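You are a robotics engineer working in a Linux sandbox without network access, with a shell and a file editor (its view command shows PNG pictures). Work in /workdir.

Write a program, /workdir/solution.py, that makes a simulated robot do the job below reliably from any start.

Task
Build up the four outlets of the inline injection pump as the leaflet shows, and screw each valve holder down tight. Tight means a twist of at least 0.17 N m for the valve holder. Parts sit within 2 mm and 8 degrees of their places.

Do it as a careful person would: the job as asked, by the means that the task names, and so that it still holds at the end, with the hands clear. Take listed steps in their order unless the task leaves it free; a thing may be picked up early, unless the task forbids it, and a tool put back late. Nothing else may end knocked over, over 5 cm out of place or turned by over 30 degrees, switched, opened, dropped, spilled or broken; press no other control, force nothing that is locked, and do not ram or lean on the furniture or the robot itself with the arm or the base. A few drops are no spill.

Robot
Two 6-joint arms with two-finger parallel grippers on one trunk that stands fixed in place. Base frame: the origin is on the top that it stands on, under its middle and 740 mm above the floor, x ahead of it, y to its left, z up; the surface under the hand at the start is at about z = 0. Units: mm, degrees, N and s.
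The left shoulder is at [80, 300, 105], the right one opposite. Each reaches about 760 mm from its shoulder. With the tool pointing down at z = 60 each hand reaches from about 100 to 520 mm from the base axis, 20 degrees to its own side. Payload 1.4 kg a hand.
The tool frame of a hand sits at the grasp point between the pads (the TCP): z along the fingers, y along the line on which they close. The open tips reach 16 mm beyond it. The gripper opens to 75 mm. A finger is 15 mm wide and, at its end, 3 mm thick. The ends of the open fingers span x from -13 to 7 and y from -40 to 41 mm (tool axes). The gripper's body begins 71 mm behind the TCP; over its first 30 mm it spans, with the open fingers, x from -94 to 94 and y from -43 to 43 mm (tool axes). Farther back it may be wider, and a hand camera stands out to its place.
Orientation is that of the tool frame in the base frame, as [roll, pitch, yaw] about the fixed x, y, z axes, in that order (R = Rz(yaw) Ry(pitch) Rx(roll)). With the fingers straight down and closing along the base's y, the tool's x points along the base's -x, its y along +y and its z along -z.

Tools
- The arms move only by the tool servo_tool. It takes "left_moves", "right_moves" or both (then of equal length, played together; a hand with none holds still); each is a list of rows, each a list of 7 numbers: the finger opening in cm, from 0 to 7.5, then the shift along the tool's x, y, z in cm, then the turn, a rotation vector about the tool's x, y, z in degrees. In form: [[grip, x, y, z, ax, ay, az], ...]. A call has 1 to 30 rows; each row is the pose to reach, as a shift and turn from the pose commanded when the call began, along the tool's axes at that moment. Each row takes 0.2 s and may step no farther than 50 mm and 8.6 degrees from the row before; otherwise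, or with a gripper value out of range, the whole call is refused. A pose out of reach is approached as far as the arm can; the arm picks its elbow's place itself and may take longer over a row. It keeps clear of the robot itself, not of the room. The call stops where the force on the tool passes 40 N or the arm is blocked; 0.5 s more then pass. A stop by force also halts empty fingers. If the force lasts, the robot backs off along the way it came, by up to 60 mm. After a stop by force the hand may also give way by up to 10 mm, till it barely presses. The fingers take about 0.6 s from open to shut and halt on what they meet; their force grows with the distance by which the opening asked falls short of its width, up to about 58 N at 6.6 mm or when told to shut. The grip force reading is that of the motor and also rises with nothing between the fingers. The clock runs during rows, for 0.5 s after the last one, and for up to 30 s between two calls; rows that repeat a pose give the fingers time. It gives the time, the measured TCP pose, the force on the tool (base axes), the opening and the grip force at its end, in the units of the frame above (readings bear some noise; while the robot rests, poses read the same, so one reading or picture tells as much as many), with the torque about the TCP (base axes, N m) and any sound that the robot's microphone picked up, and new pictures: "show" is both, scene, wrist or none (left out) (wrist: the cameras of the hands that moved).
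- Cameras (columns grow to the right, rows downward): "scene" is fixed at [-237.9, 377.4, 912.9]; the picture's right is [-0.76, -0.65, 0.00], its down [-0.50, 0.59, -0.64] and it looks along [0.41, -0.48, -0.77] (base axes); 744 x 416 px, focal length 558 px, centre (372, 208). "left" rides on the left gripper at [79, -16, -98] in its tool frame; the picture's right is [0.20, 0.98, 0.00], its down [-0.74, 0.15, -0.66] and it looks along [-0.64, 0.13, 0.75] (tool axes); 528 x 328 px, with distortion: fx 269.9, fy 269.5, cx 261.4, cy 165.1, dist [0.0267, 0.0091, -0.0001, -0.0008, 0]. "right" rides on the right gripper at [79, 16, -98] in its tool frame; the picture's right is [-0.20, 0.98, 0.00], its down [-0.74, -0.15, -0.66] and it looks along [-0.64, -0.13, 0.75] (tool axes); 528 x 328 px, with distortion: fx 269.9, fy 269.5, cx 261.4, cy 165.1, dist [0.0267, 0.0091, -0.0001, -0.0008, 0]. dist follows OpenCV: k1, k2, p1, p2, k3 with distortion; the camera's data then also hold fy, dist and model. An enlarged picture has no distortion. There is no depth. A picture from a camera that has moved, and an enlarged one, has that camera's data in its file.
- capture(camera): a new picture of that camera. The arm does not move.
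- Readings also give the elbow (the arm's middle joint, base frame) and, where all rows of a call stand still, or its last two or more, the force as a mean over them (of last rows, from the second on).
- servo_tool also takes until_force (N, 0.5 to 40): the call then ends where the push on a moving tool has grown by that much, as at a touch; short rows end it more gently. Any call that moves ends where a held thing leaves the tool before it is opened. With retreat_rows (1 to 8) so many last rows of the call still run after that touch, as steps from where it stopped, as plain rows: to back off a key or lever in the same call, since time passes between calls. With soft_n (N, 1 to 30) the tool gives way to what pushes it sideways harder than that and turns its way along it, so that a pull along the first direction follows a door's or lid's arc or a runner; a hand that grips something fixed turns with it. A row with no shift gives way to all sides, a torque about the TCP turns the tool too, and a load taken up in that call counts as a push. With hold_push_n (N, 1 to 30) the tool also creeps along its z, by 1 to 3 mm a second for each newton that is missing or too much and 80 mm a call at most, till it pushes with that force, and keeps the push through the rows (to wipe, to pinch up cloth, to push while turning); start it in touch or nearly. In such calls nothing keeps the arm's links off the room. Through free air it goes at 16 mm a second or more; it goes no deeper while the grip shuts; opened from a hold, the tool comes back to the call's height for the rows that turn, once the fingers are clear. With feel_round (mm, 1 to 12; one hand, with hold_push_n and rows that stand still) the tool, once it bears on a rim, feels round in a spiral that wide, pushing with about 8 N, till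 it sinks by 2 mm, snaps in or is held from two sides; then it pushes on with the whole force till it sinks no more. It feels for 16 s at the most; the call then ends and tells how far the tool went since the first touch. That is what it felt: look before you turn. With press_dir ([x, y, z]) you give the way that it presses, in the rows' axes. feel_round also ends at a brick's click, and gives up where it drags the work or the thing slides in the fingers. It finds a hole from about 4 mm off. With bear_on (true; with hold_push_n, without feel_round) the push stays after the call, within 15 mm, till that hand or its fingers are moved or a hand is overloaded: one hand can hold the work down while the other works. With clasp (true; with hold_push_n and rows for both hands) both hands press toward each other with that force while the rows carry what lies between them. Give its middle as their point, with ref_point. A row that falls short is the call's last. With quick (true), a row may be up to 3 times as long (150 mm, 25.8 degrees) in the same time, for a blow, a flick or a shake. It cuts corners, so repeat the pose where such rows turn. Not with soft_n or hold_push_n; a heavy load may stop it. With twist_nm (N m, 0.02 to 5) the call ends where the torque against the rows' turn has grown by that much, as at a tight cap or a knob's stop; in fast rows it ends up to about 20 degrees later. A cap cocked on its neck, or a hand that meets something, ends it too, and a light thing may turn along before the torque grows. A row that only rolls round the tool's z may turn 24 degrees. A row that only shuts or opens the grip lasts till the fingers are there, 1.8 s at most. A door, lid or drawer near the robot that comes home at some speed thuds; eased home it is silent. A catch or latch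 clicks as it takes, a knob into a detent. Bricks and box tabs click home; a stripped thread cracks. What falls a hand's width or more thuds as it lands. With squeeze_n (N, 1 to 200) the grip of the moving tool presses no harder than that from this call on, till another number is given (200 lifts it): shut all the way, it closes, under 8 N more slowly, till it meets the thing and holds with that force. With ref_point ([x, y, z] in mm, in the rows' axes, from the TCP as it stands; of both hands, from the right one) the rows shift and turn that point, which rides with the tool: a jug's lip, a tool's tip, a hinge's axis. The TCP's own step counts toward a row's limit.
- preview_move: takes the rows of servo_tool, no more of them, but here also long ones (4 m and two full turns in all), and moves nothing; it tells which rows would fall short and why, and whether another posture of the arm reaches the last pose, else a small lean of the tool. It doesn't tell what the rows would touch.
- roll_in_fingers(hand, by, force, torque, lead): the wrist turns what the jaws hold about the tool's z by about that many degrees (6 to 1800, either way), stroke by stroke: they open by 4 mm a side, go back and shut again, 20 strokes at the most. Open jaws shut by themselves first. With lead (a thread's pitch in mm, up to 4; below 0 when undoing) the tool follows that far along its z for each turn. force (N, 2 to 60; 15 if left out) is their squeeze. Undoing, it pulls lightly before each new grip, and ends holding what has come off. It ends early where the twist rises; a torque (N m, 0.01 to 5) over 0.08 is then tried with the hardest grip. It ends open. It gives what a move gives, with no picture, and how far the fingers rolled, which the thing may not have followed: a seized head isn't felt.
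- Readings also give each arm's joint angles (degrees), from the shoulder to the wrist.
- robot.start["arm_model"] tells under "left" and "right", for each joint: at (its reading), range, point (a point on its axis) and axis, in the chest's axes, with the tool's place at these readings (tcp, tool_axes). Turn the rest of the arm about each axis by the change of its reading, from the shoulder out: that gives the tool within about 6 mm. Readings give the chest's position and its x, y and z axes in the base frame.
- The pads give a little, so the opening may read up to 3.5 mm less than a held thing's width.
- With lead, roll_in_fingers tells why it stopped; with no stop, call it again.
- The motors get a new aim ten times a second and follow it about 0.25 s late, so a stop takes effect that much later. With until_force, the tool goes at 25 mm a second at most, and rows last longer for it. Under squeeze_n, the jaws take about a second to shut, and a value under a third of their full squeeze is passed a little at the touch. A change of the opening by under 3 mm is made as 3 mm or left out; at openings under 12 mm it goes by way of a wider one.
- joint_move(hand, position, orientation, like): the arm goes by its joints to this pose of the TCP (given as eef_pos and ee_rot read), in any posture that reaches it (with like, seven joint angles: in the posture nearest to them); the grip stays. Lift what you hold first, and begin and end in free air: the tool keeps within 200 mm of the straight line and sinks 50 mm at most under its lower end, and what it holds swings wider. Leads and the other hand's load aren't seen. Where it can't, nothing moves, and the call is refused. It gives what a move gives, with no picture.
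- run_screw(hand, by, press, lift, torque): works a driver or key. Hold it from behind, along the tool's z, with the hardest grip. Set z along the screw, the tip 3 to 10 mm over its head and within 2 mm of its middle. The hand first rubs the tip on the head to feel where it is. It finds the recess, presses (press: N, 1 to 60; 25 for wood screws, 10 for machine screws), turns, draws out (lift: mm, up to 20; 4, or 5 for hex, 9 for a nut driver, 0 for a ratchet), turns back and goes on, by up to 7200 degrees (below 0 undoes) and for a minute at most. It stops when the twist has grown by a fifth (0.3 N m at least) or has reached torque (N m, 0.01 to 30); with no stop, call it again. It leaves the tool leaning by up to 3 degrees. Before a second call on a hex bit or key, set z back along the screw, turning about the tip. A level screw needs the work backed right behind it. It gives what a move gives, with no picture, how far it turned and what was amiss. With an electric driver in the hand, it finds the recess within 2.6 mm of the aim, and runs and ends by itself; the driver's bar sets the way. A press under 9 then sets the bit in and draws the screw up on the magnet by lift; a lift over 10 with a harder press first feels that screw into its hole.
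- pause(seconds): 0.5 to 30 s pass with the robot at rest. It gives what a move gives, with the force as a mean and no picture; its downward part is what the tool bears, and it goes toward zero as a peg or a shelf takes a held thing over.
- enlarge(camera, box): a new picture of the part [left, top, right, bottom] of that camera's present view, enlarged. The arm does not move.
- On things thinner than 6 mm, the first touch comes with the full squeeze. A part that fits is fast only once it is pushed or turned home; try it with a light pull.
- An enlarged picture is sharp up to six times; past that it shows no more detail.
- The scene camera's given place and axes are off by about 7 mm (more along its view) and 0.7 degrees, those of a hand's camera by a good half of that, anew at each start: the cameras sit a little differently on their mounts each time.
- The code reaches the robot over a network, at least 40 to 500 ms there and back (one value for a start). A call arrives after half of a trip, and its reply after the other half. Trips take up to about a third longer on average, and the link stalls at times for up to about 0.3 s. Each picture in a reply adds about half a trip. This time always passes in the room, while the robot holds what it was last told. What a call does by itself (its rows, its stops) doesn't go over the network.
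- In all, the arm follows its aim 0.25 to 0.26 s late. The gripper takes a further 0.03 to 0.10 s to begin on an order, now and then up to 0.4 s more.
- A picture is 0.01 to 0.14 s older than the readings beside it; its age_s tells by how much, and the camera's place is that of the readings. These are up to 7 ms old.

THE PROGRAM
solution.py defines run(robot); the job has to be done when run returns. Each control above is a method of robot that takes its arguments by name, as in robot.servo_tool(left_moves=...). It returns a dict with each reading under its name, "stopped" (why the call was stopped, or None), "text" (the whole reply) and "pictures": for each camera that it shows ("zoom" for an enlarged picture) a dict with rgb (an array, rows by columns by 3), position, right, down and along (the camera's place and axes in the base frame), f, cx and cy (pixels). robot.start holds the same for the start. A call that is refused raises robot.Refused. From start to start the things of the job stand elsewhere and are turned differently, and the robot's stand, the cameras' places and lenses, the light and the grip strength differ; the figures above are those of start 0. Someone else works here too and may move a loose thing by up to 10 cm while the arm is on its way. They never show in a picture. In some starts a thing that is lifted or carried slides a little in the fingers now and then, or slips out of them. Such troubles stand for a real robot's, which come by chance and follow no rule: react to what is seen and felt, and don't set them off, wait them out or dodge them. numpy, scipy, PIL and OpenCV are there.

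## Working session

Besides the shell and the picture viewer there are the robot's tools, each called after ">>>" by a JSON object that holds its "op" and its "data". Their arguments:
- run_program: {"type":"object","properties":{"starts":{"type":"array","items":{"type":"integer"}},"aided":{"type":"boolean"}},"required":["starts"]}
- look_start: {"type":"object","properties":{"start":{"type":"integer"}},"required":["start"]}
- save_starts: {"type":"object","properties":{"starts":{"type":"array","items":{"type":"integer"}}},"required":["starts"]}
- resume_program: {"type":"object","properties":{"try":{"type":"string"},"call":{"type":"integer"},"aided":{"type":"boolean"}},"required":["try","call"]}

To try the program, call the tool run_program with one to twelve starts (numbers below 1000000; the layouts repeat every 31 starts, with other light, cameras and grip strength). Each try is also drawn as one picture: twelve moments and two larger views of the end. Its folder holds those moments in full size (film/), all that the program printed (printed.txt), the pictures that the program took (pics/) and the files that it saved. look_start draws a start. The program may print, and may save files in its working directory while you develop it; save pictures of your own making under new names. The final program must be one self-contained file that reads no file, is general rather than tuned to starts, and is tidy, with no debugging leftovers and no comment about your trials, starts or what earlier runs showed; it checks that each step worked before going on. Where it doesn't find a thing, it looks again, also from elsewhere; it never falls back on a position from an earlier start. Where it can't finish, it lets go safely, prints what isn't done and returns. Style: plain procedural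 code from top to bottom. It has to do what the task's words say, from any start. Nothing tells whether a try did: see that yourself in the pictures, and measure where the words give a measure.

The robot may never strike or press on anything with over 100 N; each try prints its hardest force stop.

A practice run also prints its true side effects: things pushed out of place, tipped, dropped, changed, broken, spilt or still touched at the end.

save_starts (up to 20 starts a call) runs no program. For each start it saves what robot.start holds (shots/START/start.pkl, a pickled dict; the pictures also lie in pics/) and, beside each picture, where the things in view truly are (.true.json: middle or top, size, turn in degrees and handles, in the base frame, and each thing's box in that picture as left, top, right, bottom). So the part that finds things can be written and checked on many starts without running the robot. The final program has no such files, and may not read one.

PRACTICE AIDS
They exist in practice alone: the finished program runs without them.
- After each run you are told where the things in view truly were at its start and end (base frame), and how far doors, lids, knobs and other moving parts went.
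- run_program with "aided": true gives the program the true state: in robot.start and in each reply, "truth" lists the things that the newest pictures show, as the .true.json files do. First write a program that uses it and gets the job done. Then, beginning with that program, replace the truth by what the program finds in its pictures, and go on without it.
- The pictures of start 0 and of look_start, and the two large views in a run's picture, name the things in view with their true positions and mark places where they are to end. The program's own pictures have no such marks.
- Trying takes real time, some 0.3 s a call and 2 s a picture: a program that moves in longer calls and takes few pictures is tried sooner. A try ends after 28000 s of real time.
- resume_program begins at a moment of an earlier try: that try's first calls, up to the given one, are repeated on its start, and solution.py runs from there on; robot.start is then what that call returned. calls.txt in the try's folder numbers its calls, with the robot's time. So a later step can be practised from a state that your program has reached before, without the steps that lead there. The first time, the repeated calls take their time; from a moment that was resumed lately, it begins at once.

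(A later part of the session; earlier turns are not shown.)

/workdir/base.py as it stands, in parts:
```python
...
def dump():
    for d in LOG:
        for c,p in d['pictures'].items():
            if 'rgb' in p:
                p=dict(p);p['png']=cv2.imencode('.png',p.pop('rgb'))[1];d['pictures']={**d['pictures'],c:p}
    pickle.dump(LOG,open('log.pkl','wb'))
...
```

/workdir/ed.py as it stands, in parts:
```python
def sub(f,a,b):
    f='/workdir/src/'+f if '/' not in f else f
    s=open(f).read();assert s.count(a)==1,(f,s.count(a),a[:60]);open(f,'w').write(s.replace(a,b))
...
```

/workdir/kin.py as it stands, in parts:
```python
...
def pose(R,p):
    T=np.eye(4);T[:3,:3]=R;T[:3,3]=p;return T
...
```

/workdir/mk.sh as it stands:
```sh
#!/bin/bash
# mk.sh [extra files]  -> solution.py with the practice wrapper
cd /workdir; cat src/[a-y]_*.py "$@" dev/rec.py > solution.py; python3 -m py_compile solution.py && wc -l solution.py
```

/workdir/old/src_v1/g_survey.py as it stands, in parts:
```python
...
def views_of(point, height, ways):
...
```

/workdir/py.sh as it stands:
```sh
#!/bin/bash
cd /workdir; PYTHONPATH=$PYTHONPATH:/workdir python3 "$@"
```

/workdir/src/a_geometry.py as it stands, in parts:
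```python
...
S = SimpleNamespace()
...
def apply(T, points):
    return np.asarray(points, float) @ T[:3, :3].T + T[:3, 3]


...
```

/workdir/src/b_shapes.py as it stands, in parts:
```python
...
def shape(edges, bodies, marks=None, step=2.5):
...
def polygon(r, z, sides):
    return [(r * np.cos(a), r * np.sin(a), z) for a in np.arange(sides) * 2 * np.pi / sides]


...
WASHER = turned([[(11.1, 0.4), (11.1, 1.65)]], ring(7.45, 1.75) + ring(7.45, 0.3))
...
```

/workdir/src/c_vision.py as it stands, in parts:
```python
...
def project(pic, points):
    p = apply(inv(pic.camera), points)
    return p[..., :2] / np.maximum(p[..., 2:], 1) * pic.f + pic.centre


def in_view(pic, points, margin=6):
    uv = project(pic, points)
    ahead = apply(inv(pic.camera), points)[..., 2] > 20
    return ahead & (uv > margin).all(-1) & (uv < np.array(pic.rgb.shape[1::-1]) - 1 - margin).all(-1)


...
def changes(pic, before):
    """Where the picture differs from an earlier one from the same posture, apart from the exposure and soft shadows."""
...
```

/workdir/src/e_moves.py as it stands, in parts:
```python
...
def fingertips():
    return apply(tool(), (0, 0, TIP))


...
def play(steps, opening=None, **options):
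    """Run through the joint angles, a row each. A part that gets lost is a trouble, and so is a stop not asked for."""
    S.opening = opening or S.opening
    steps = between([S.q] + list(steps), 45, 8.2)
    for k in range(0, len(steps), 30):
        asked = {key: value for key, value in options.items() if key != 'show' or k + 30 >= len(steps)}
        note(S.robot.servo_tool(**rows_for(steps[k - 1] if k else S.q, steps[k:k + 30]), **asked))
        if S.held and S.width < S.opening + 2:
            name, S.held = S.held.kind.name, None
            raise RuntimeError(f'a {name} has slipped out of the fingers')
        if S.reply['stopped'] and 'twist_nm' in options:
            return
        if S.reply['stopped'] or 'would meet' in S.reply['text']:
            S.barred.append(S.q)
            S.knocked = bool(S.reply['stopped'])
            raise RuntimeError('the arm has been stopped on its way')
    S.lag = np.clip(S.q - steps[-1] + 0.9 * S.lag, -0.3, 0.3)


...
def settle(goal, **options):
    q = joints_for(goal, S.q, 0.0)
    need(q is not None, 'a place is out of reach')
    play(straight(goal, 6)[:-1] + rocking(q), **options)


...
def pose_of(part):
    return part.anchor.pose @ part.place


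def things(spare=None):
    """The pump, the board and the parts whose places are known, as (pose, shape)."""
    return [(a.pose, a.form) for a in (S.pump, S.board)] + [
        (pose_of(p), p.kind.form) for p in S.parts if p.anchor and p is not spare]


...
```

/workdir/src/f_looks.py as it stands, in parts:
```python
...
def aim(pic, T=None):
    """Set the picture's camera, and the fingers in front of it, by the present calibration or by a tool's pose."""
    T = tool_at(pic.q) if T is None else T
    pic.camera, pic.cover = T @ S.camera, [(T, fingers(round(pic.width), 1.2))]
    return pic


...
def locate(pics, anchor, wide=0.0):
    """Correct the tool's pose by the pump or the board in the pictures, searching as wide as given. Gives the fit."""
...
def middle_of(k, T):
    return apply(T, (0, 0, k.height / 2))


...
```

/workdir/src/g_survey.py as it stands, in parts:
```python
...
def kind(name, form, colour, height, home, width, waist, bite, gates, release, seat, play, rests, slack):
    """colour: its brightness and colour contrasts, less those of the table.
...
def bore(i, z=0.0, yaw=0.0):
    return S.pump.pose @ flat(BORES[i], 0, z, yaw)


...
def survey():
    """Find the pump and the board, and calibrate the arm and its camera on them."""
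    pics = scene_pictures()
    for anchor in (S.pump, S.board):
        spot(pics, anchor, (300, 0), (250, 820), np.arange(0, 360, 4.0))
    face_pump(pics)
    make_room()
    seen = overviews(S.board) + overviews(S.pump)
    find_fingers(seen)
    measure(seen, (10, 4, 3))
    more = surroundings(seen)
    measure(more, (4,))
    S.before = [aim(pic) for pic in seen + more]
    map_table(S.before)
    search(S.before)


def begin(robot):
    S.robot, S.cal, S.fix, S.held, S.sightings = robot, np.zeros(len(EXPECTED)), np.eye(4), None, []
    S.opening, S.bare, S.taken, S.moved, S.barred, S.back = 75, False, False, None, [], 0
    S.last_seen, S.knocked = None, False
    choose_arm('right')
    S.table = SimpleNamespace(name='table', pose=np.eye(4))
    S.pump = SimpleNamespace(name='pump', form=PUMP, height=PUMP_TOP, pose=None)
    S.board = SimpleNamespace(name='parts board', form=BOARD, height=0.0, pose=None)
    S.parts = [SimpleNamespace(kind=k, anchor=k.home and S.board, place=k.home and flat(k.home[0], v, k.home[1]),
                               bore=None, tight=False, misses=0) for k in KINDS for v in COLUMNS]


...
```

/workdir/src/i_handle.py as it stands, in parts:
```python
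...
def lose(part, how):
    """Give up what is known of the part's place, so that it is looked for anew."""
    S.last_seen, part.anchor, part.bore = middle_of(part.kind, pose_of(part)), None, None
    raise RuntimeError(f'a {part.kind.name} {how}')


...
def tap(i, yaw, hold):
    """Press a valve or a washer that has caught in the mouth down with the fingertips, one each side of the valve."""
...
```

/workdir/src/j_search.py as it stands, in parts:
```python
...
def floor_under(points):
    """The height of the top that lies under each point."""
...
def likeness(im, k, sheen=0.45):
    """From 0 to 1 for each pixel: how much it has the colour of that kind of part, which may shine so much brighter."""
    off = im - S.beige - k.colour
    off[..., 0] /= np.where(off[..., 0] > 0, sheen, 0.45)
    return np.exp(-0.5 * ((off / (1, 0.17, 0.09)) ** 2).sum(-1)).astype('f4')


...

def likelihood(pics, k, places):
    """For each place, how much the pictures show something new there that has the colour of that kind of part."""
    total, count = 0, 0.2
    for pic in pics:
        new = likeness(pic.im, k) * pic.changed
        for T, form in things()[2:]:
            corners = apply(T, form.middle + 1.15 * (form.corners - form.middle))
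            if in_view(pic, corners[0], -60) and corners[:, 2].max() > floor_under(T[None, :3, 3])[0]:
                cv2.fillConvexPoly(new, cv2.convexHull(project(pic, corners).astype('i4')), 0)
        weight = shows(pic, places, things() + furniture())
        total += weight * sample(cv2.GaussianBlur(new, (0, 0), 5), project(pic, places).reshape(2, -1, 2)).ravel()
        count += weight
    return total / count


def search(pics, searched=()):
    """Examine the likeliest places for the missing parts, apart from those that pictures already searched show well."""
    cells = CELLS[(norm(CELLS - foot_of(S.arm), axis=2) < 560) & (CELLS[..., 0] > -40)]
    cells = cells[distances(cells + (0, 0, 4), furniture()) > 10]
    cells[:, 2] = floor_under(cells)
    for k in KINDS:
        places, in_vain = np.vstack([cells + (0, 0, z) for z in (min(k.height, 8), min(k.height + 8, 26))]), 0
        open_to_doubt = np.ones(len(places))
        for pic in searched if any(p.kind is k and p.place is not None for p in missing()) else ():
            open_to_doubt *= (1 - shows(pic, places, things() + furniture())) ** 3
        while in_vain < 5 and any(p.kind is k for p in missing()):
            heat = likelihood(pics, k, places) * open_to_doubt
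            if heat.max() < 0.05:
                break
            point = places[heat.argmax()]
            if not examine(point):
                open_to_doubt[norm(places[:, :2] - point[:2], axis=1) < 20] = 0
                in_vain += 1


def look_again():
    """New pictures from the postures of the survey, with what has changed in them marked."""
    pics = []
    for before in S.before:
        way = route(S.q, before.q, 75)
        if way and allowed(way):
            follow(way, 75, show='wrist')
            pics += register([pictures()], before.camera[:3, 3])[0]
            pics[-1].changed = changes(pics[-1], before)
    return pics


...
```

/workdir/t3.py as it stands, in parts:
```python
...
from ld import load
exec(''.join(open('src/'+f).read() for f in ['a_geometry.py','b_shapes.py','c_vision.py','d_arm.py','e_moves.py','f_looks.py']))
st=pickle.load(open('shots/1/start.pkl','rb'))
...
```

```bash
cd /workdir; grep -v ' ck$' runs/026_start1/detail.txt | cut -c1-170 | awk '$1>=318 && $1<=600'; echo; grep -v ' ck$' runs/026_start2/detail.txt | cut -c1-170 | awk '$1>=368 && $1<=560'
```

```text
 318     foot [ 0.2 -0.2 -3.4] held [-0.7  0.2  1.1 -0.2 -0.2 -0. ] 0.37 [0.9, 0.2, -0.1] 12.8
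 324     sits [-0.1 -0.2 -1.6 -0.1  0.   0. ] 0.92 354
 324   SITS delivery valve 0 clock 659.8
 324 PLAN copper washer bore 3 (299.3 -289.1 20.1 lean 0 head -88) ('tilt', 0, 'yaw', 160, 22) cpu 3.0
 328     watch [ 0.1  0.  -0.  -0.1  0.  -0. ] 0.9 216 err [ -0.4  -0.9 -51.    0.3   0.    0.1]
 331     watch [-0.   0.  -0.  -0.1  0.1  0.1] 0.89 216 err [ 0.2 -0.4 -0.4 -0.2  0.3 -0. ]
 333     watch [-0.1  0.1 -0.  -0.   0.   0. ] 0.87 152 err [ 0.2 -0.3 -0.5 -0.2  0.3  0.1]
 334   taken [ 0.4 -0.  -0.5 -0.2 -0.2  0.1] 20.9
 334 ## set aside copper washer 0
 341   examine [  55. -540.    1.]
 348     identify copper washer (54.5 -538.5 -0.7 lean 0 head -0) 0.85 cpu 0.6
 348 ## examined [  55. -540.    1.] ('copper washer', '(54.5 -538.5 -0.7 lean 0 head -0)', None)
 348 PLAN copper washer bore 3 (54.5 -538.5 -0.7 lean 0 head -0) ('tilt', 0, 'yaw', -80, 22) cpu 2.9
 351     watch [ 0.1 -0.7 -0.8 -0.1 -0.   0.4] 0.96 220 err [ -0.8   0.5 -70.6   0.1  -0.1  -0.4]
 354     watch [-0.  -0.4 -0.1 -0.2 -0.   0.2] 0.94 214 err [-1.   0.3 -1.3  0.1 -0.1 -0.3]
 356     watch [-0.1 -0.3 -0.3 -0.2  0.   0.2] 0.94 214 err [-0.1  0.5 -1.1  0.2 -0.1 -0.2]
 358     watch [-0.1 -0.  -0.1 -0.2  0.   0.2] 0.94 214 err [-0.7  0.3 -1.2  0.1 -0.2 -0. ]
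 360     watch [ 0.3  0.1  0.2 -0.1 -0.   0.2] 0.93 214 err [-1.   0.3 -1.2 -0.1 -0.2 -0.2]
 362     watch [-0.3  0.7  0.3 -0.1 -0.   0.1] 0.92 158 err [-0.8  0.6 -1.1 -0.2 -0.1 -0. ]
 363   taken [-1.6 -0.2 -0.8 -0.2  0.1  0.1] 20.0
 363 ## set aside copper washer 0
 369   examine [  55. -540.    1.]
 376     identify copper washer (54.8 -537.4 -0.7 lean 0 head -0) 0.85 cpu 0.6
 376 ## examined [  55. -540.    1.] ('copper washer', '(54.8 -537.4 -0.7 lean 0 head -0)', None)
 376 PLAN copper washer bore 3 (54.8 -537.4 -0.7 lean 0 head -0) ('tilt', 0, 'yaw', -110, 22) cpu 3.2
 379     watch [-0.6 -0.5 -0.8 -0.1  0.   0.1] 0.96 218 err [ -0.5  -0.9 -71.    0.2  -0.   -0.1]
 382     watch [ 0.2 -0.4 -0.6 -0.1  0.1  0. ] 0.94 214 err [-0.1  0.3 -0.4  0.   0.  -0.1]
 384     watch [ 0.  -0.1 -0.1 -0.1  0.1  0. ] 0.94 214 err [ 0.2 -0.  -1.  -0.2  0.2  0.1]
 386     watch [ 0.1 -0.1 -0.1 -0.1  0.1  0. ] 0.94 214 err [ 0.4  0.1 -1.1 -0.2 -0.1  0.2]
 388     watch [-0.   0.  -0.  -0.1  0.1  0. ] 0.95 214 err [ 0.3 -0.  -1.2 -0.2  0.3  0.1]
 390     watch [-0.1  0.3  0.3 -0.1  0.1  0. ] 0.93 156 err [ 0.3 -0.1 -1.2 -0.2  0.3  0.2]
 391   taken [ 0.2 -0.2 -0.9 -0.2 -0.4  0.2] 20.9
 391 ## set aside copper washer 0
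 397   examine [  55. -540.    1.]
 404     identify copper washer (55.7 -538.2 -0.2 lean 0 head 0) 0.84 cpu 0.6
 404 ## examined [  55. -540.    1.] ('copper washer', '(55.7 -538.2 -0.2 lean 0 head 0)', None)
 404 PLAN copper washer bore 3 (55.7 -538.2 -0.2 lean 0 head 0) ('tilt', -4, 'yaw', -90, 22) cpu 3.1
 407     watch [-0.4 -0.3 -1.1  0.  -0.   0.1] 0.96 220 err [  4.8  -0.4 -69.1  -0.1   0.1  -0. ]
 410     watch [-0.1 -1.3 -0.5 -0.1  0.   0. ] 0.93 218 err [ 0.2 -0.4 -0.7 -0.1 -0.1  0. ]
 412     watch [ 0.2 -0.4 -0.2 -0.1  0.   0. ] 0.93 216 err [ 1.1 -0.1 -1.2 -0.1  0.3  0. ]
 414     watch [-0.1 -0.5 -0.2 -0.1  0.  -0. ] 0.93 216 err [ 1.1 -0.4 -1.3 -0.2  0.1  0.1]
 416     watch [ 0.3 -0.   0.1 -0.1  0.  -0. ] 0.93 216 err [ 1.5  0.  -1.4 -0.3  0.2  0. ]
 418     watch [-0.1  0.2  0.1 -0.1  0.  -0. ] 0.93 154 err [ 1.4 -0.3 -1.2 -0.1  0.5 -0.2]
 419   taken [ 1.3 -0.2 -1.2 -0.1 -0.5 -0.2] 20.9
 425     foot [ 0.2 -1.1  9.9] held [ 0.3 -0.3 -0.3  0.3 -1.4 -0. ] 0.92 [-1.3, 0.5, -0.2] 20.9
 427     foot [ 0.3 -0.1 11.6] held [ 0.3 -0.2 -0.4  0.2 -1.6 -0. ] 0.9 [-1.0, 1.0, -0.8] 20.9
 429     foot [-0.3 -0.7  5. ] held [ 0.2 -0.3 -0.2  0.5 -2.3  0. ] 0.92 [1.8, -1.2, 0.5] 20.9
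 431     foot [ 0.5 -0.   4.2] held [ 0.2 -0.2 -0.1  0.3 -1.7  0. ] 0.92 [0.9, -0.9, 0.0] 20.9
 433     HOLD CHANGED [-0.1 -0.2  0.1  0.6 -3.1 -0.1] [-0.1 -0.2  0.1  0.6 -3.1 -0.1] 0.93
 433     foot [ 0.5 -0.1  1.2] held [-0.1 -0.2  0.1  0.6 -3.1 -0.1] 0.93 [1.5, -1.2, 0.0] 20.9
 439     sits [ 0.7  0.1 -0.5  0.  -0.   0. ] 0.7 12
 439   NOT SITTING copper washer 3 clock 883.4
 439 ## tap
 451     sits [ 0.7  0.1 -0.4  0.  -0.   0. ] 0.7 12
 451   SITS copper washer 3 clock 913.4
 451 PLAN copper washer bore 2 (344.3 -287.4 20.1 lean 0 head -88) ('tilt', 0, 'yaw', 20, 22) cpu 3.4
 454     watch [ 0.  0. -0. -0.  0.  0.] 0.9 218 err [  1.1  -1.1 -51.    0.2   0.1   0.1]
 457     watch [-0.  -0.  -0.   0.2  0.  -0.2] 0.87 218 err [ 1.5  0.2  1.5 -0.2 -0.1 -0.2]
 459     watch [-0.  -0.  -0.   0.2  0.  -0. ] 0.86 218 err [ 0.7 -0.1  1.4 -0.   0.  -0.1]
 461     watch [-0.  -0.  -0.   0.1  0.  -0.1] 0.88 218 err [ 0.8  0.3  0.2 -0.1 -0.1 -0. ]
 463     watch [ 0.  -0.  -0.   0.1  0.  -0.7] 0.88 218 err [ 0.4  0.8 -0.3 -0.1  0.1 -0.1]
 465     watch [-0.3 -0.2 -0.   0.1 -0.  -0.3] 0.86 152 err [ 0.4  0.7 -0.3 -0.2 -0.  -0.8]
 466   taken [ 0.5 -0.1 -0.3 -0.2  0.1 -1.2] 20.9
 473     foot [-0.2  0.7 11.7] held [ 0.3 -0.2 -0.6 -0.  -0.1  0. ] 0.91 [0.4, -0.4, 0.1] 20.9
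 475     foot [-0.2 -0.2  6.1] held [ 0.1 -0.2 -0.5 -0.3 -0.8  0. ] 0.91 [0.2, -0.5, 0.2] 20.9
 477     foot [0.6 0.8 6.3] held [ 0.2 -0.1 -0.6 -0.2 -0.8 -0. ] 0.9 [-0.5, -0.6, 0.5] 20.9
 479     foot [0.  0.  5.6] held [ 0.1 -0.1 -0.5 -0.2 -1.2 -0. ] 0.92 [-0.6, -0.1, -1.0] 20.9
 481     foot [-0.7 -0.7  0.8] held [ 0.  -0.3 -0.6  0.2 -1.7 -0. ] 0.92 [1.1, -0.7, 0.0] 20.9
 487     sits [-0.3 -0.3 -2.3 -0.2 -0.2 -0. ] 0.85 30
 487   NOT SITTING copper washer 2 clock 981.8
 487 ## tap
 499     sits [-0.4 -0.6 -3.5 -0.3 -0.4  0. ] 0.87 36
 499   NOT SITTING copper washer 2 clock 1010.5
 499 ## tap
 511     sits [-0.5 -0.7 -4.1 -0.3 -0.3  0. ] 0.89 44
 511   NOT SITTING copper washer 2 clock 1039.3
 511   examine [ 276. -569.  125.]
 518     identify copper washer (275.8 -569.5 125.2 lean 0 head -0) 0.72 cpu 0.8
 518 ## examined [ 276. -569.  125.] ('copper washer', '(275.8 -569.5 125.2 lean 0 head -0)', None)
 518 ## Trouble: a copper washer does not sit in bore 3.
 518 RECOVER [ 336. -597.  166.]
 519 PLAN copper washer bore 2 (389.3 -285.9 20.1 lean 0 head -88) ('tilt', 0, 'yaw', 20, 22) cpu 3.1
 522     watch [ 0.   0.1 -0.  -0.1 -0.   0. ] 0.89 218 err [  1.8  -1.5 -52.2   0.1  -0.   -0.1]
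 525     watch [ 0.  -0.  -0.   0.2  0.   0.1] 0.89 218 err [ 0.6 -0.3 -0.4 -0.  -0.  -0.1]
 527     watch [ 0.1  0.  -0.   0.1  0.  -0. ] 0.86 152 err [ 0.6 -0.2 -0.4  0.1 -0.2  0. ]
 528   taken [ 0.6 -0.1 -0.4  0.1  0.3 -0. ] 20.9
 535     foot [-0.3  0.8 12. ] held [ 0.4 -0.1 -0.8  0.2  0.1 -0. ] 0.89 [0.0, 0.6, 0.3] 20.9
 537     foot [-0.1  0.6 12.4] held [ 0.4 -0.1 -0.8  0.3  0.2 -0. ] 0.89 [0.7, 0.1, -0.4] 20.9
 539     foot [-0.8 -0.2  5. ] held [ 0.3 -0.2 -0.6 -0.1 -0.5 -0. ] 0.89 [1.0, -1.2, 0.0] 20.9
 541     foot [-0.4  0.9  7.2] held [ 0.4 -0.1 -0.8 -0.1 -0.7  0. ] 0.89 [0.1, 0.8, -0.3] 20.9
 543     foot [0.1 0.2 6.4] held [ 0.3 -0.1 -0.7 -0.  -0.5  0. ] 0.88 [0.4, -0.2, 0.5] 20.9
 545     foot [-0.6 -0.5  0.4] held [-0.1 -0.3 -0.6  0.1 -3.  -0. ] 0.92 [1.2, -1.4, 0.7] 20.9
 551     sits [0. 0. 0. 0. 0. 0.] 0.0 0
 551   NOT SITTING copper washer 2 clock 1118.3
 551 ## tap
 563     sits [0. 0. 0. 0. 0. 0.] 0.0 0
 563   NOT SITTING copper washer 2 clock 1146.3
 563 ## tap
 575     sits [0. 0. 0. 0. 0. 0.] 0.0 0
 575   NOT SITTING copper washer 2 clock 1174.5
 575   examine [ 276. -570.  125.]
 582     identify copper washer (275.8 -570.0 128.5 lean 0 head -91) 0.75 cpu 0.9
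 582 ## examined [ 276. -570.  125.] ('copper washer', '(275.8 -570.0 128.5 lean 0 head -91)', None)
 582 ## Trouble: a copper washer does not sit in bore 3.
 582 RECOVER [ 336. -597.  166.]
 583 PLAN copper washer bore 2 (275.5 -569.8 125.2 lean 0 head -0) ('tilt', -4, 'yaw', 60, 22) cpu 5.1
 586     watch [-0.2 -0.3  0.9  0.  -0.  -0. ] 0.92 102 err [  0.7   0.5 -12.8  -0.1   0.1  -0.2]
 589     watch [-0.2 -0.1  0.7 -0.  -0.  -0. ] 0.91 102 err [-0.5 -0.6 -0.2  0.2  0.1  0. ]
 591     watch [-0.   0.1  0.4 -0.  -0.  -0. ] 0.9 102 err [0.2 0.  0.3 0.1 0.1 0. ]
 593     watch [ 0.1  0.   0.2 -0.  -0.  -0. ] 0.91 102 err [ 0.1 -0.6  0.   0.2 -0.  -0.1]
 594 ## Trouble: the fingers did not close on a copper washer.
 594 RECOVER [ 275. -571.  127.]
 596 PLAN copper washer bore 2 (274.9 -570.5 127.4 lean 0 head -0) ('tilt', -4, 'yaw', -170, 22) cpu 6.2
 600     watch [ 0.1  0.1 -0.2  0.   0.   0. ] 0.91 102 err [  1.1  -0.  -13.6  -0.1  -0.2  -0.1]

 373     sits [ 0.  -0.3 -1.7  0.  -0.1  0. ] 0.9 360
 373   SITS delivery valve 0 clock 779.4
 373 PLAN copper washer bore 3 (234.6 -326.4 20.2 lean 0 head -110) ('tilt', 0, 'yaw', 160, 22) cpu 0.6
 377     watch [ 0.1 -0.  -0.  -0.1  0.2 -0.1] 0.88 216 err [ -0.4  -0.8 -51.3   0.1  -0.   -0. ]
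 380     watch [-0.   0.  -0.  -0.1  0.1  0.2] 0.88 216 err [ 0.4 -0.3 -0.2 -0.3  0.4 -0.1]
 382     watch [-0.   0.1 -0.  -0.   0.  -0. ] 0.87 154 err [ 0.5 -0.2 -0.3 -0.2  0.3  0.2]
 383    [stopped: stopped in row 2 (right hand): the held thing left the tool; the commanded pose is now the measured one]
 383 ## Trouble: a copper washer has slipped out of the fingers.
 383 RECOVER [ 235. -327.   33.]
 423   looked again 14 of 14
 423   examine [ 410. -270.   46.]
 430     identify copper washer (397.9 -268.1 43.5 lean 0 head 0) 0.1 cpu 1.2
 430 ## examined [ 410. -270.   46.] None
 430   examine [ 395. -255.   54.]
 438     identify copper washer (400.2 -273.0 44.0 lean 0 head 0) 0.1 cpu 1.2
 438 ## examined [ 395. -255.   54.] None
 438   examine [ 390. -275.   54.]
 446     identify copper washer (396.5 -272.2 43.7 lean 0 head -0) 0.08 cpu 1.3
 446 ## examined [ 390. -275.   54.] None
 446   examine [ 365. -255.   54.]
 454     identify copper washer (353.7 -256.2 43.8 lean 0 head -0) 0.07 cpu 1.3
 454 ## examined [ 365. -255.   54.] None
 454   examine [ 320. -240.   54.]
 462     identify copper washer (313.7 -242.5 43.7 lean 0 head 0) 0.11 cpu 1.3
 462 ## examined [ 320. -240.   54.] None
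 462   searched 14 cpu 15.2 missing ['copper washer']
 469   searched 3 cpu 0.7 missing ['copper washer']
 476   searched 3 cpu 0.6 missing ['copper washer']
 483   searched 3 cpu 0.6 missing ['copper washer']
 489   searched 3 cpu 0.7 missing ['copper washer']
 489 PLAN copper washer bore 3 (277.0 -341.6 20.2 lean 0 head -110) ('tilt', 0, 'yaw', 160, 22) cpu 0.6
 492     watch [-0.   0.  -0.  -0.1  0.1 -0. ] 0.87 216 err [  0.1   0.3 -50.8   0.1   0.1   0.2]
 495     watch [ 0.   0.  -0.  -0.1  0.1  0. ] 0.88 216 err [-0.3  0.7  0.5 -0.2  0.1  0. ]
 497     watch [ 0.1 -0.  -0.  -0.1  0.   0.1] 0.86 154 err [-0.1  0.9  0.7 -0.3  0.1  0.1]
 498   taken [-0.  -0.   0.7 -0.3  0.   0.2] 20.8
 504     foot [-0.   1.3 10.8] held [ 0.3 -0.1 -0.6 -0.1 -0.3 -0. ] 0.9 [-0.7, 0.6, -0.5] 20.8
 506     foot [ 0.1  0.5 10.6] held [ 0.3 -0.1 -0.6 -0.1 -0.6  0. ] 0.9 [0.3, -0.6, -0.4] 20.8
 508     foot [-0.3  0.2  5.6] held [ 0.3 -0.1 -0.7 -0.2 -1.1  0. ] 0.91 [0.8, -1.4, 0.9] 20.8
 510     foot [ 0.  -0.6  6.9] held [ 0.3 -0.1 -0.6 -0.2 -1.1 -0. ] 0.91 [-1.3, 0.9, -0.5] 20.8
 512     foot [ 0.2 -0.4  4. ] held [ 0.2 -0.1 -0.4 -0.  -0.7 -0. ] 0.91 [-0.9, 0.6, 0.7] 20.8
 515     foot [-0.5  0.5  5.8] held [ 0.3 -0.2 -0.6 -0.2 -1.1  0. ] 0.91 [-1.7, 1.0, -1.1] 20.8
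 517     foot [-1.  -0.1  1.7] held [ 0.2 -0.1 -0.5  0.2 -0.3  0. ] 0.92 [1.4, -0.1, 0.3] 20.8
 523      locate pump 0 [ 1.2 -1.6  0.   0.   0.  -0.3] 0.84 300
 523     sits [-0.2  0.1 -4.5 -0.1  0.  -0. ] 0.88 40
 523   NOT SITTING copper washer 3 clock 1145.3
 523 ## tap
 535     sits [ 0.1  0.1 -2.8 -0.1 -0.1  0. ] 0.81 28
 535   NOT SITTING copper washer 3 clock 1172.9
 535 ## tap
 547     sits [-0.   0.  -3.9 -0.1 -0.1  0. ] 0.84 30
 547   NOT SITTING copper washer 3 clock 1200.5
 547   examine [ 179. -657.  126.]
 554     identify copper washer (179.0 -657.3 127.7 lean 0 head -104) 0.78 cpu 1.5
 554 ## examined [ 179. -657.  126.] ('copper washer', '(179.0 -657.3 127.7 lean 0 head -104)', None)
 554 ## Trouble: a copper washer does not sit in bore 4.
 554 RECOVER [ 220. -703.  172.]
```

```bash
cd /workdir; du -sh runs; for d in runs/02*; do echo $d $(ls $d | wc -l) $(ls -la $d/log.pkl 2>/dev/null | awk '{print $5}') $(ls $d | grep -c ck_); done; ls -la runs/025_start1 | head -8; df -h /workdir | tail -1; nproc; git -C /workdir status 2>/dev/null | head -3; diff <(cat src/[a-y]_*.py) <(head -n $(cat src/[a-y]_*.py | wc -l) runs/026_start0/solution.py) && echo same
```

```text
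257M	runs
runs/020_start0 5 0
runs/020_start6 6 39124147 0
runs/021_start0 7 1322497 0
runs/022_start0 6 18119732 0
runs/022_start6 5 0
runs/023_start6 5 0
runs/024_start6 5 0
runs/025_start0 6 10691793 0
runs/025_start1 5 0
runs/026_start0 5 0
runs/026_start1 5 0
runs/026_start2 5 0
total 1764
drwxr-xr-x  2 agent agent    4096 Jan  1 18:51 .
drwxr-xr-x 36 agent agent    4096 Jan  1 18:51 ..
-rw-r--r--  1 agent agent    9872 Jan  1  1970 calls.txt
-rw-r--r--  1 agent agent   14996 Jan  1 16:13 detail.txt
-rw-r--r--  1 agent agent 1669749 Jan  1  1970 film.png
-rw-r--r--  1 agent agent     975 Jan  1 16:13 printed.txt
-rw-r--r--  1 agent agent   92346 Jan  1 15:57 solution.py
/dev/vda        252G  1.8G   80G   3% /
2
same
```

View /workdir/runs/026_start2/film.png

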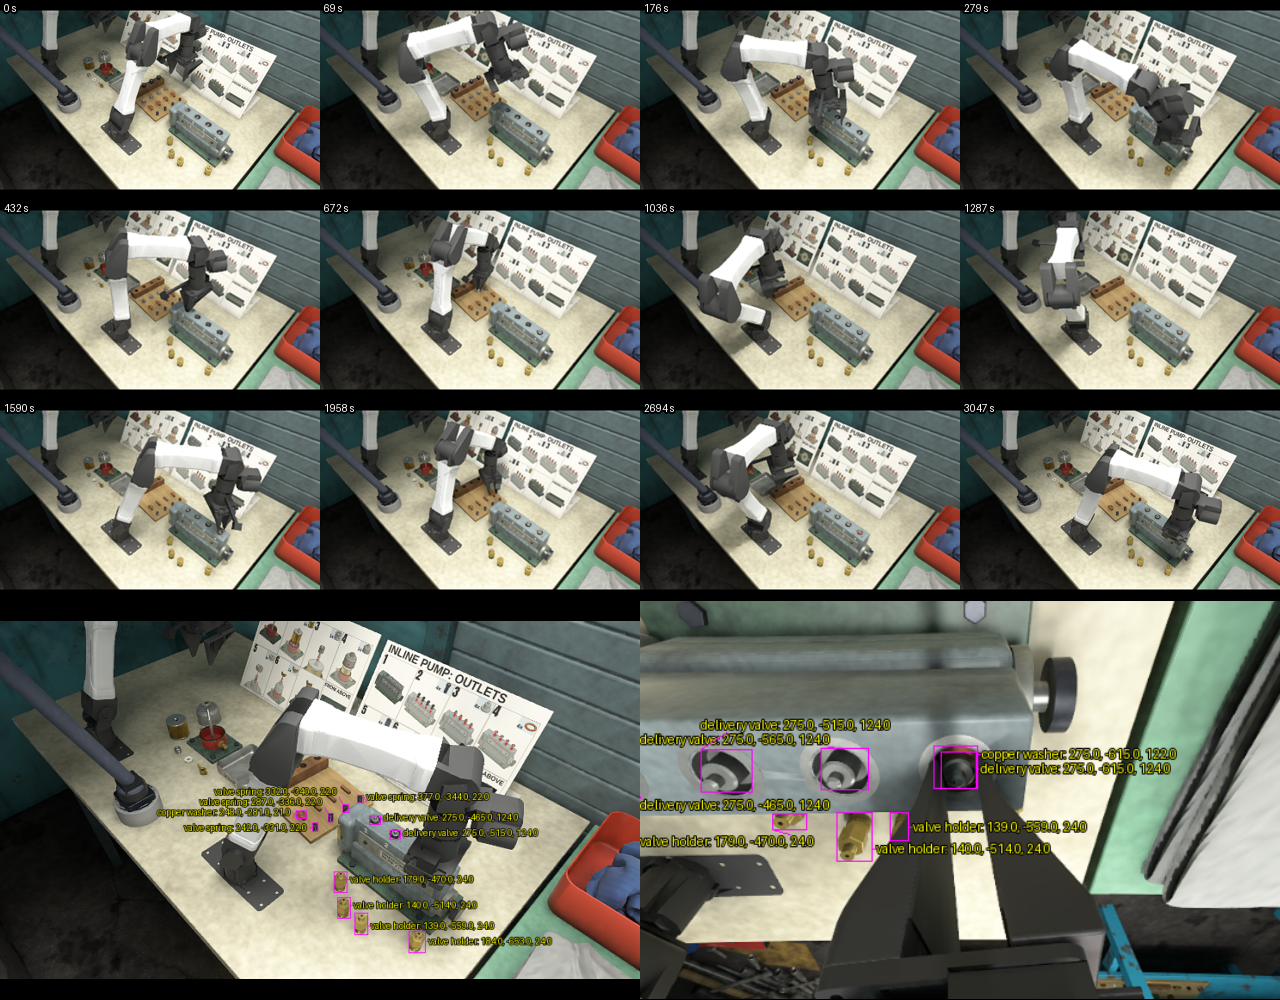

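```bash
cd /workdir; ls runs/*/log.pkl; ls pics shots | head -40
```

```text
runs/003_start1/log.pkl
runs/004_start1/log.pkl
runs/005_start1/log.pkl
runs/006_start1/log.pkl
runs/007_start1/log.pkl
runs/008_start1/log.pkl
runs/009_start1/log.pkl
runs/012_start2/log.pkl
runs/013_start2/log.pkl
runs/014_start2/log.pkl
runs/015_start2/log.pkl
runs/016_start2/log.pkl
runs/017_start2/log.pkl
runs/018_start4/log.pkl
runs/020_start6/log.pkl
runs/021_start0/log.pkl
runs/022_start0/log.pkl
runs/025_start0/log.pkl
pics:

shots:
0
1
10
11
12
13
14
15
2
3
4
5
6
7
8
9
```

```bash
cd /workdir
cat > /tmp/e.py <<'E'
from ed import *
# a part may fall back to where one stood before
sub('j_search.py','''            pics[-1].changed = changes(pics[-1], before)
''','''            pics[-1].changed = changes(pics[-1], before) | silhouettes(pics[-1], S.at_first)
''')
sub('j_search.py','''def likelihood(pics, k, places):''','''def silhouettes(pic, parts):
    """A mask of the picture, a little wider than the parts (pose, shape) that stand out from their tops."""
    mask = np.zeros(pic.rgb.shape[:2], 'u1')
    for T, form in parts:
        corners = apply(T, form.middle + 1.15 * (form.corners - form.middle))
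        if in_view(pic, corners[0], -60) and corners[:, 2].max() > floor_under(T[None, :3, 3])[0]:
            cv2.fillConvexPoly(mask, cv2.convexHull(project(pic, corners).astype('i4')), 1)
    return mask


def likelihood(pics, k, places):''')
sub('j_search.py','''        new = likeness(pic.im, k) * pic.changed
        for T, form in things()[2:]:
            corners = apply(T, form.middle + 1.15 * (form.corners - form.middle))
            if in_view(pic, corners[0], -60) and corners[:, 2].max() > floor_under(T[None, :3, 3])[0]:
                cv2.fillConvexPoly(new, cv2.convexHull(project(pic, corners).astype('i4')), 0)
''','''        new = likeness(pic.im, k) * pic.changed * (1 - silhouettes(pic, things()[2:]))
''')
sub('j_search.py','''            heat = likelihood(pics, k, places) * open_to_doubt
''','''            for point in S.in_vain:
                open_to_doubt[norm(places[:, :2] - point[:2], axis=1) < 20] = 0
            heat = likelihood(pics, k, places) * open_to_doubt
''')
sub('j_search.py','''                open_to_doubt[norm(places[:, :2] - point[:2], axis=1) < 20] = 0
                in_vain += 1''','''                S.in_vain.append(point)
                in_vain += 1''')
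sub('j_search.py','"""New pictures from the postures of the survey, with what has changed in them marked."""',
 '"""New pictures from the postures of the survey. Marked in them is what has changed, and where parts stood then."""')
sub('g_survey.py','''    search(S.before)
''','''    search(S.before)
    S.at_first = things()[2:]
''')
sub('g_survey.py','S.last_seen, S.knocked = None, False','S.last_seen, S.knocked, S.in_vain = None, False, []')
sub('e_moves.py','''            name, S.held = S.held.kind.name, None
''','''            name, S.held, S.in_vain, point = S.held.kind.name, None, [], fingertips()
            floor = floor_under(point[None])[0]
            S.last_seen = np.r_[point[:2], floor + 5] if point[2] < floor + 50 else None
''')
sub('i_handle.py','''    S.last_seen, part.anchor, part.bore = middle_of(part.kind, pose_of(part)), None, None
''','''    S.last_seen, S.in_vain, part.anchor, part.bore = middle_of(part.kind, pose_of(part)), [], None, None
''')
E
./py.sh /tmp/e.py
cat > dev/xw.py <<'E'


_LIMIT=6000
_TROUBLES=6
_sits0=sits
def _wviews(i,tag):
    rim = apply(bore(i), polygon(9, -7, 12))
    for n,pics in enumerate(views_of(rim, 3, (150, 180), things()[:1], 4)):
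        S.fix=np.eye(4);f=locate([aim(p) for p in pics], S.pump)
        _pk.dump(dict(pic=SimpleNamespace(rgb=pics[1].rgb,f=pics[1].f,centre=pics[1].centre,camera=pics[1].camera,tool=pics[1].cover[0][0]),pump=S.pump.pose,i=i,beige=S.beige,score=f.score),open('w_%s_%d.pkl'%(tag,n),'wb'))
    S.fix=np.eye(4)
def sits(part,i):
    if part.kind.form is not WASHER: return _sits0(part,i)
    _wviews(i,'%d'%i)
    if i<2:
        tap(i,S._yaw,S.hold);_wviews(i,'%dtapped'%i)
    return True
_lower0=lower
def lower(i,yaw):
    S._yaw=yaw
    if S.held.kind.form is not WASHER or i>1: return _lower0(i,yaw)
    k=S.held.kind;g=k.gates;k.gates=(9.5,)
    try:
        k.release=5.0;_lower0(i,yaw)
    finally: k.gates=g;k.release=0.6
    settle(bore(i,5,yaw)@pose((1.6,0,0) if i else (0,1.2,0))@S.hold)
E
./mk.sh dev/xw.py
```

```text
2040 solution.py
```

>>> {"op": "run_program", "data": {"starts": [11,3]}}

```text
start 11: the program ran to its end; ended at 1357 s after 659 calls; force stops 0; side effects: none; picture: runs/027_start11/film.png
truly, at the start (base frame, mm): pump barrel middle [243.0, 167.0, 36.0], turned -98.0 degrees; delivery valve middle [235.0, 112.0, 23.0], turned -98.0 degrees; copper washer middle [227.0, 60.0, 21.0], turned -98.0 degrees; valve spring middle [220.0, 11.0, 22.0], turned -98.0 degrees; pump barrel middle [288.0, 161.0, 36.0], turned -98.0 degrees; delivery valve middle [279.0, 105.0, 23.0], turned -98.0 degrees; copper washer middle [272.0, 54.0, 21.0], turned -98.0 degrees; valve spring middle [265.0, 4.0, 22.0], turned -98.0 degrees; pump barrel middle [332.0, 154.0, 36.0], turned -98.0 degrees; delivery valve middle [324.0, 99.0, 23.0], turned -98.0 degrees; copper washer middle [316.0, 47.0, 21.0], turned -98.0 degrees; valve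 spring middle [309.0, -2.0, 22.0], turned -98.0 degrees; pump barrel middle [377.0, 148.0, 36.0], turned -98.0 degrees; delivery valve middle [368.0, 92.0, 23.0], turned -98.0 degrees; copper washer middle [361.0, 41.0, 21.0], turned -98.0 degrees; valve spring middle [354.0, -9.0, 22.0], turned -98.0 degrees
truly, at the end (base frame, mm): delivery valve middle [226.0, -265.0, 124.0], turned 140.0 degrees; copper washer middle [225.0, -265.0, 118.0], turned -171.0 degrees; valve spring middle [226.0, -265.0, 138.0], turned -154.0 degrees; delivery valve middle [225.0, -215.0, 124.0], turned 143.0 degrees; copper washer middle [225.0, -215.0, 125.0], turned -147.0 degrees; valve spring middle [224.0, -215.0, 138.0], turned -130.0 degrees; delivery valve middle [225.0, -165.0, 124.0], turned 145.0 degrees; copper washer middle [225.0, -166.0, 118.0], turned -163.0 degrees; valve spring middle [224.0, -166.0, 138.0], turned -131.0 degrees; pump barrel middle [225.0, -115.0, 89.0], turned -140.0 degrees; delivery valve middle [225.0, -115.0, 124.0], turned 103.0 degrees; copper washer middle [225.0, -115.0, 118.0], turned 173.0 degrees; valve spring middle [224.0, -115.0, 138.0], turned 42.0 degrees; valve holder middle [107.0, -94.0, 24.0], turned -62.0 degrees; valve holder middle [120.0, -174.0, 24.0], turned -80.0 degrees; valve holder middle [139.0, -221.0, 24.0], turned -94.0 degrees
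118 Trouble: the fingers did not get round a pump barrel.
449 tap
505 tap
631 examined [ 220. -111.  126.] ('valve spring', '(198.6 -131.1 131.9 lean 90 head 29)', None)
631 Trouble: a valve spring does not sit in bore 1.
655 Trouble: there is no free way.
656 Trouble: there is no free way.
657 Trouble: there is no free way.
658 Trouble: there is no free way.
659 Trouble: there is no free way.
659 dev limit
659 clock 1357.0 pics 430 real s 1299 cpu 221

start 3: the program ran to its end; ended at 6467 s after 3190 calls; force stops 0; side effects: ip washer1 is still touched; picture: runs/027_start3/film.png
truly, at the start (base frame, mm): delivery valve middle [197.0, -245.0, 23.0], turned -102.0 degrees; copper washer middle [186.0, -296.0, 21.0], turned -102.0 degrees; valve spring middle [176.0, -344.0, 22.0], turned -102.0 degrees; pump barrel middle [253.0, -199.0, 36.0], turned -102.0 degrees; delivery valve middle [241.0, -254.0, 23.0], turned -102.0 degrees; copper washer middle [230.0, -305.0, 21.0], turned -102.0 degrees; valve spring middle [220.0, -354.0, 22.0], turned -102.0 degrees; pump barrel middle [297.0, -209.0, 36.0], turned -102.0 degrees; delivery valve middle [285.0, -263.0, 23.0], turned -102.0 degrees; copper washer middle [274.0, -314.0, 21.0], turned -102.0 degrees; valve spring middle [264.0, -363.0, 22.0], turned -102.0 degrees; pump barrel middle [341.0, -218.0, 36.0], turned -102.0 degrees; delivery valve middle [329.0, -273.0, 23.0], turned -102.0 degrees; copper washer middle [318.0, -324.0, 21.0], turned -102.0 degrees; valve holder middle [132.0, -449.0, 24.0], turned -91.0 degrees; valve holder middle [141.0, -576.0, 24.0], turned -73.0 degrees
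truly, at the end (base frame, mm): delivery valve middle [275.0, -615.0, 124.0], turned -108.0 degrees; copper washer middle [47.0, -536.0, 1.0], turned 77.0 degrees; valve spring middle [176.0, -344.0, 22.0], turned -102.0 degrees; delivery valve middle [275.0, -565.0, 124.0], turned -120.0 degrees; copper washer middle [71.0, -84.0, 15.0], turned 97.0 degrees; valve spring middle [220.0, -354.0, 22.0], turned -102.0 degrees; delivery valve middle [275.0, -515.0, 124.0], turned -142.0 degrees; valve spring middle [264.0, -363.0, 22.0], turned -102.0 degrees; delivery valve middle [275.0, -465.0, 124.0], turned -153.0 degrees; copper washer middle [318.0, -324.0, 21.0], turned -102.0 degrees; valve holder middle [132.0, -449.0, 24.0], turned -91.0 degrees; valve holder middle [141.0, -576.0, 24.0], turned -73.0 degrees; valve holder middle [181.0, -488.0, 24.0], turned -94.0 degrees; valve holder middle [134.0, -496.0, 24.0], turned -125.0 degrees; nylon sealing washer middle [180.0, 75.0, 4.0], turned -90.0 degrees; scrap tray middle [271.0, -72.0, 15.0], turned -88.0 degrees
her 0
2657 examined [ 90. -80.   1.] ('copper washer', '(89.5 -83.1 -0.8 lean 0 head 0)', None)
2673 set aside copper washer 0
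2685 examined [ 90. -80.   1.] ('copper washer', '(88.4 -84.8 -0.3 lean 0 head -0)', None)
2700 set aside copper washer -1
2712 examined [ 90. -80.   1.] ('copper washer', '(90.9 -84.1 -0.2 lean 0 head 0)', None)
2727 set aside copper washer -1
2739 examined [ 90. -80.   1.] ('copper washer', '(88.4 -85.1 -0.4 lean 0 head 0)', None)
2754 set aside copper washer 0
2766 examined [ 90. -80.   1.] ('copper washer', '(88.2 -83.9 -0.7 lean 0 head 0)', None)
2781 set aside copper washer 0
2793 examined [ 90. -80.   1.] ('copper washer', '(88.9 -83.4 -0.3 lean 0 head 0)', None)
2808 set aside copper washer -1
2820 examined [ 90. -80.   1.] ('copper washer', '(89.3 -83.0 -0.5 lean 0 head -0)', None)
2835 set aside copper washer 0
2847 examined [ 90. -80.   1.] ('copper washer', '(89.8 -82.7 -0.2 lean 0 head 0)', None)
2862 set aside copper washer -4
2874 examined [ 90. -80.   1.] ('copper washer', '(89.8 -82.0 -0.2 lean 0 head 0)', None)
2889 set aside copper washer -1
2901 examined [ 90. -80.   1.] ('copper washer', '(89.1 -82.8 -0.1 lean 0 head 0)', None)
2917 set aside copper washer -4
2929 examined [ 90. -80.   1.] ('copper washer', '(89.4 -83.7 -1.0 lean 0 head 0)', None)
2944 set aside copper washer 0
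2956 examined [ 90. -80.   1.] ('copper washer', '(89.9 -82.6 -0.3 lean 0 head 0)', None)
2971 set aside copper washer -1
2983 examined [ 90. -80.   1.] ('copper washer', '(89.4 -85.0 -0.2 lean 0 head -0)', None)
2998 set aside copper washer -4
3010 examined [ 90. -80.   1.] ('copper washer', '(90.4 -83.2 -0.5 lean 0 head -0)', None)
3025 set aside copper washer 0
3037 examined [ 90. -80.   1.] ('copper washer', '(89.0 -83.4 0.1 lean 0 head 0)', None)
3052 set aside copper washer -4
3064 examined [ 90. -80.   1.] ('copper washer', '(89.6 -85.1 -0.4 lean 0 head 0)', None)
3079 set aside copper washer 0
3091 examined [ 90. -80.   1.] ('copper washer', '(89.9 -82.6 -0.7 lean 0 head 0)', None)
3107 set aside copper washer 0
3119 examined [ 90. -80.   1.] ('copper washer', '(88.7 -83.0 -1.3 lean 0 head 0)', None)
3134 set aside copper washer 0
3146 examined [ 90. -80.   1.] ('copper washer', '(89.0 -83.2 -1.0 lean 0 head 0)', None)
3161 set aside copper washer 0
3173 examined [ 90. -80.   1.] ('copper washer', '(88.4 -84.3 0.2 lean 0 head 0)', None)
3188 set aside copper washer 4
3190 dev limit
3190 clock 6467.0 pics 2060 real s 6002 cpu 777
```

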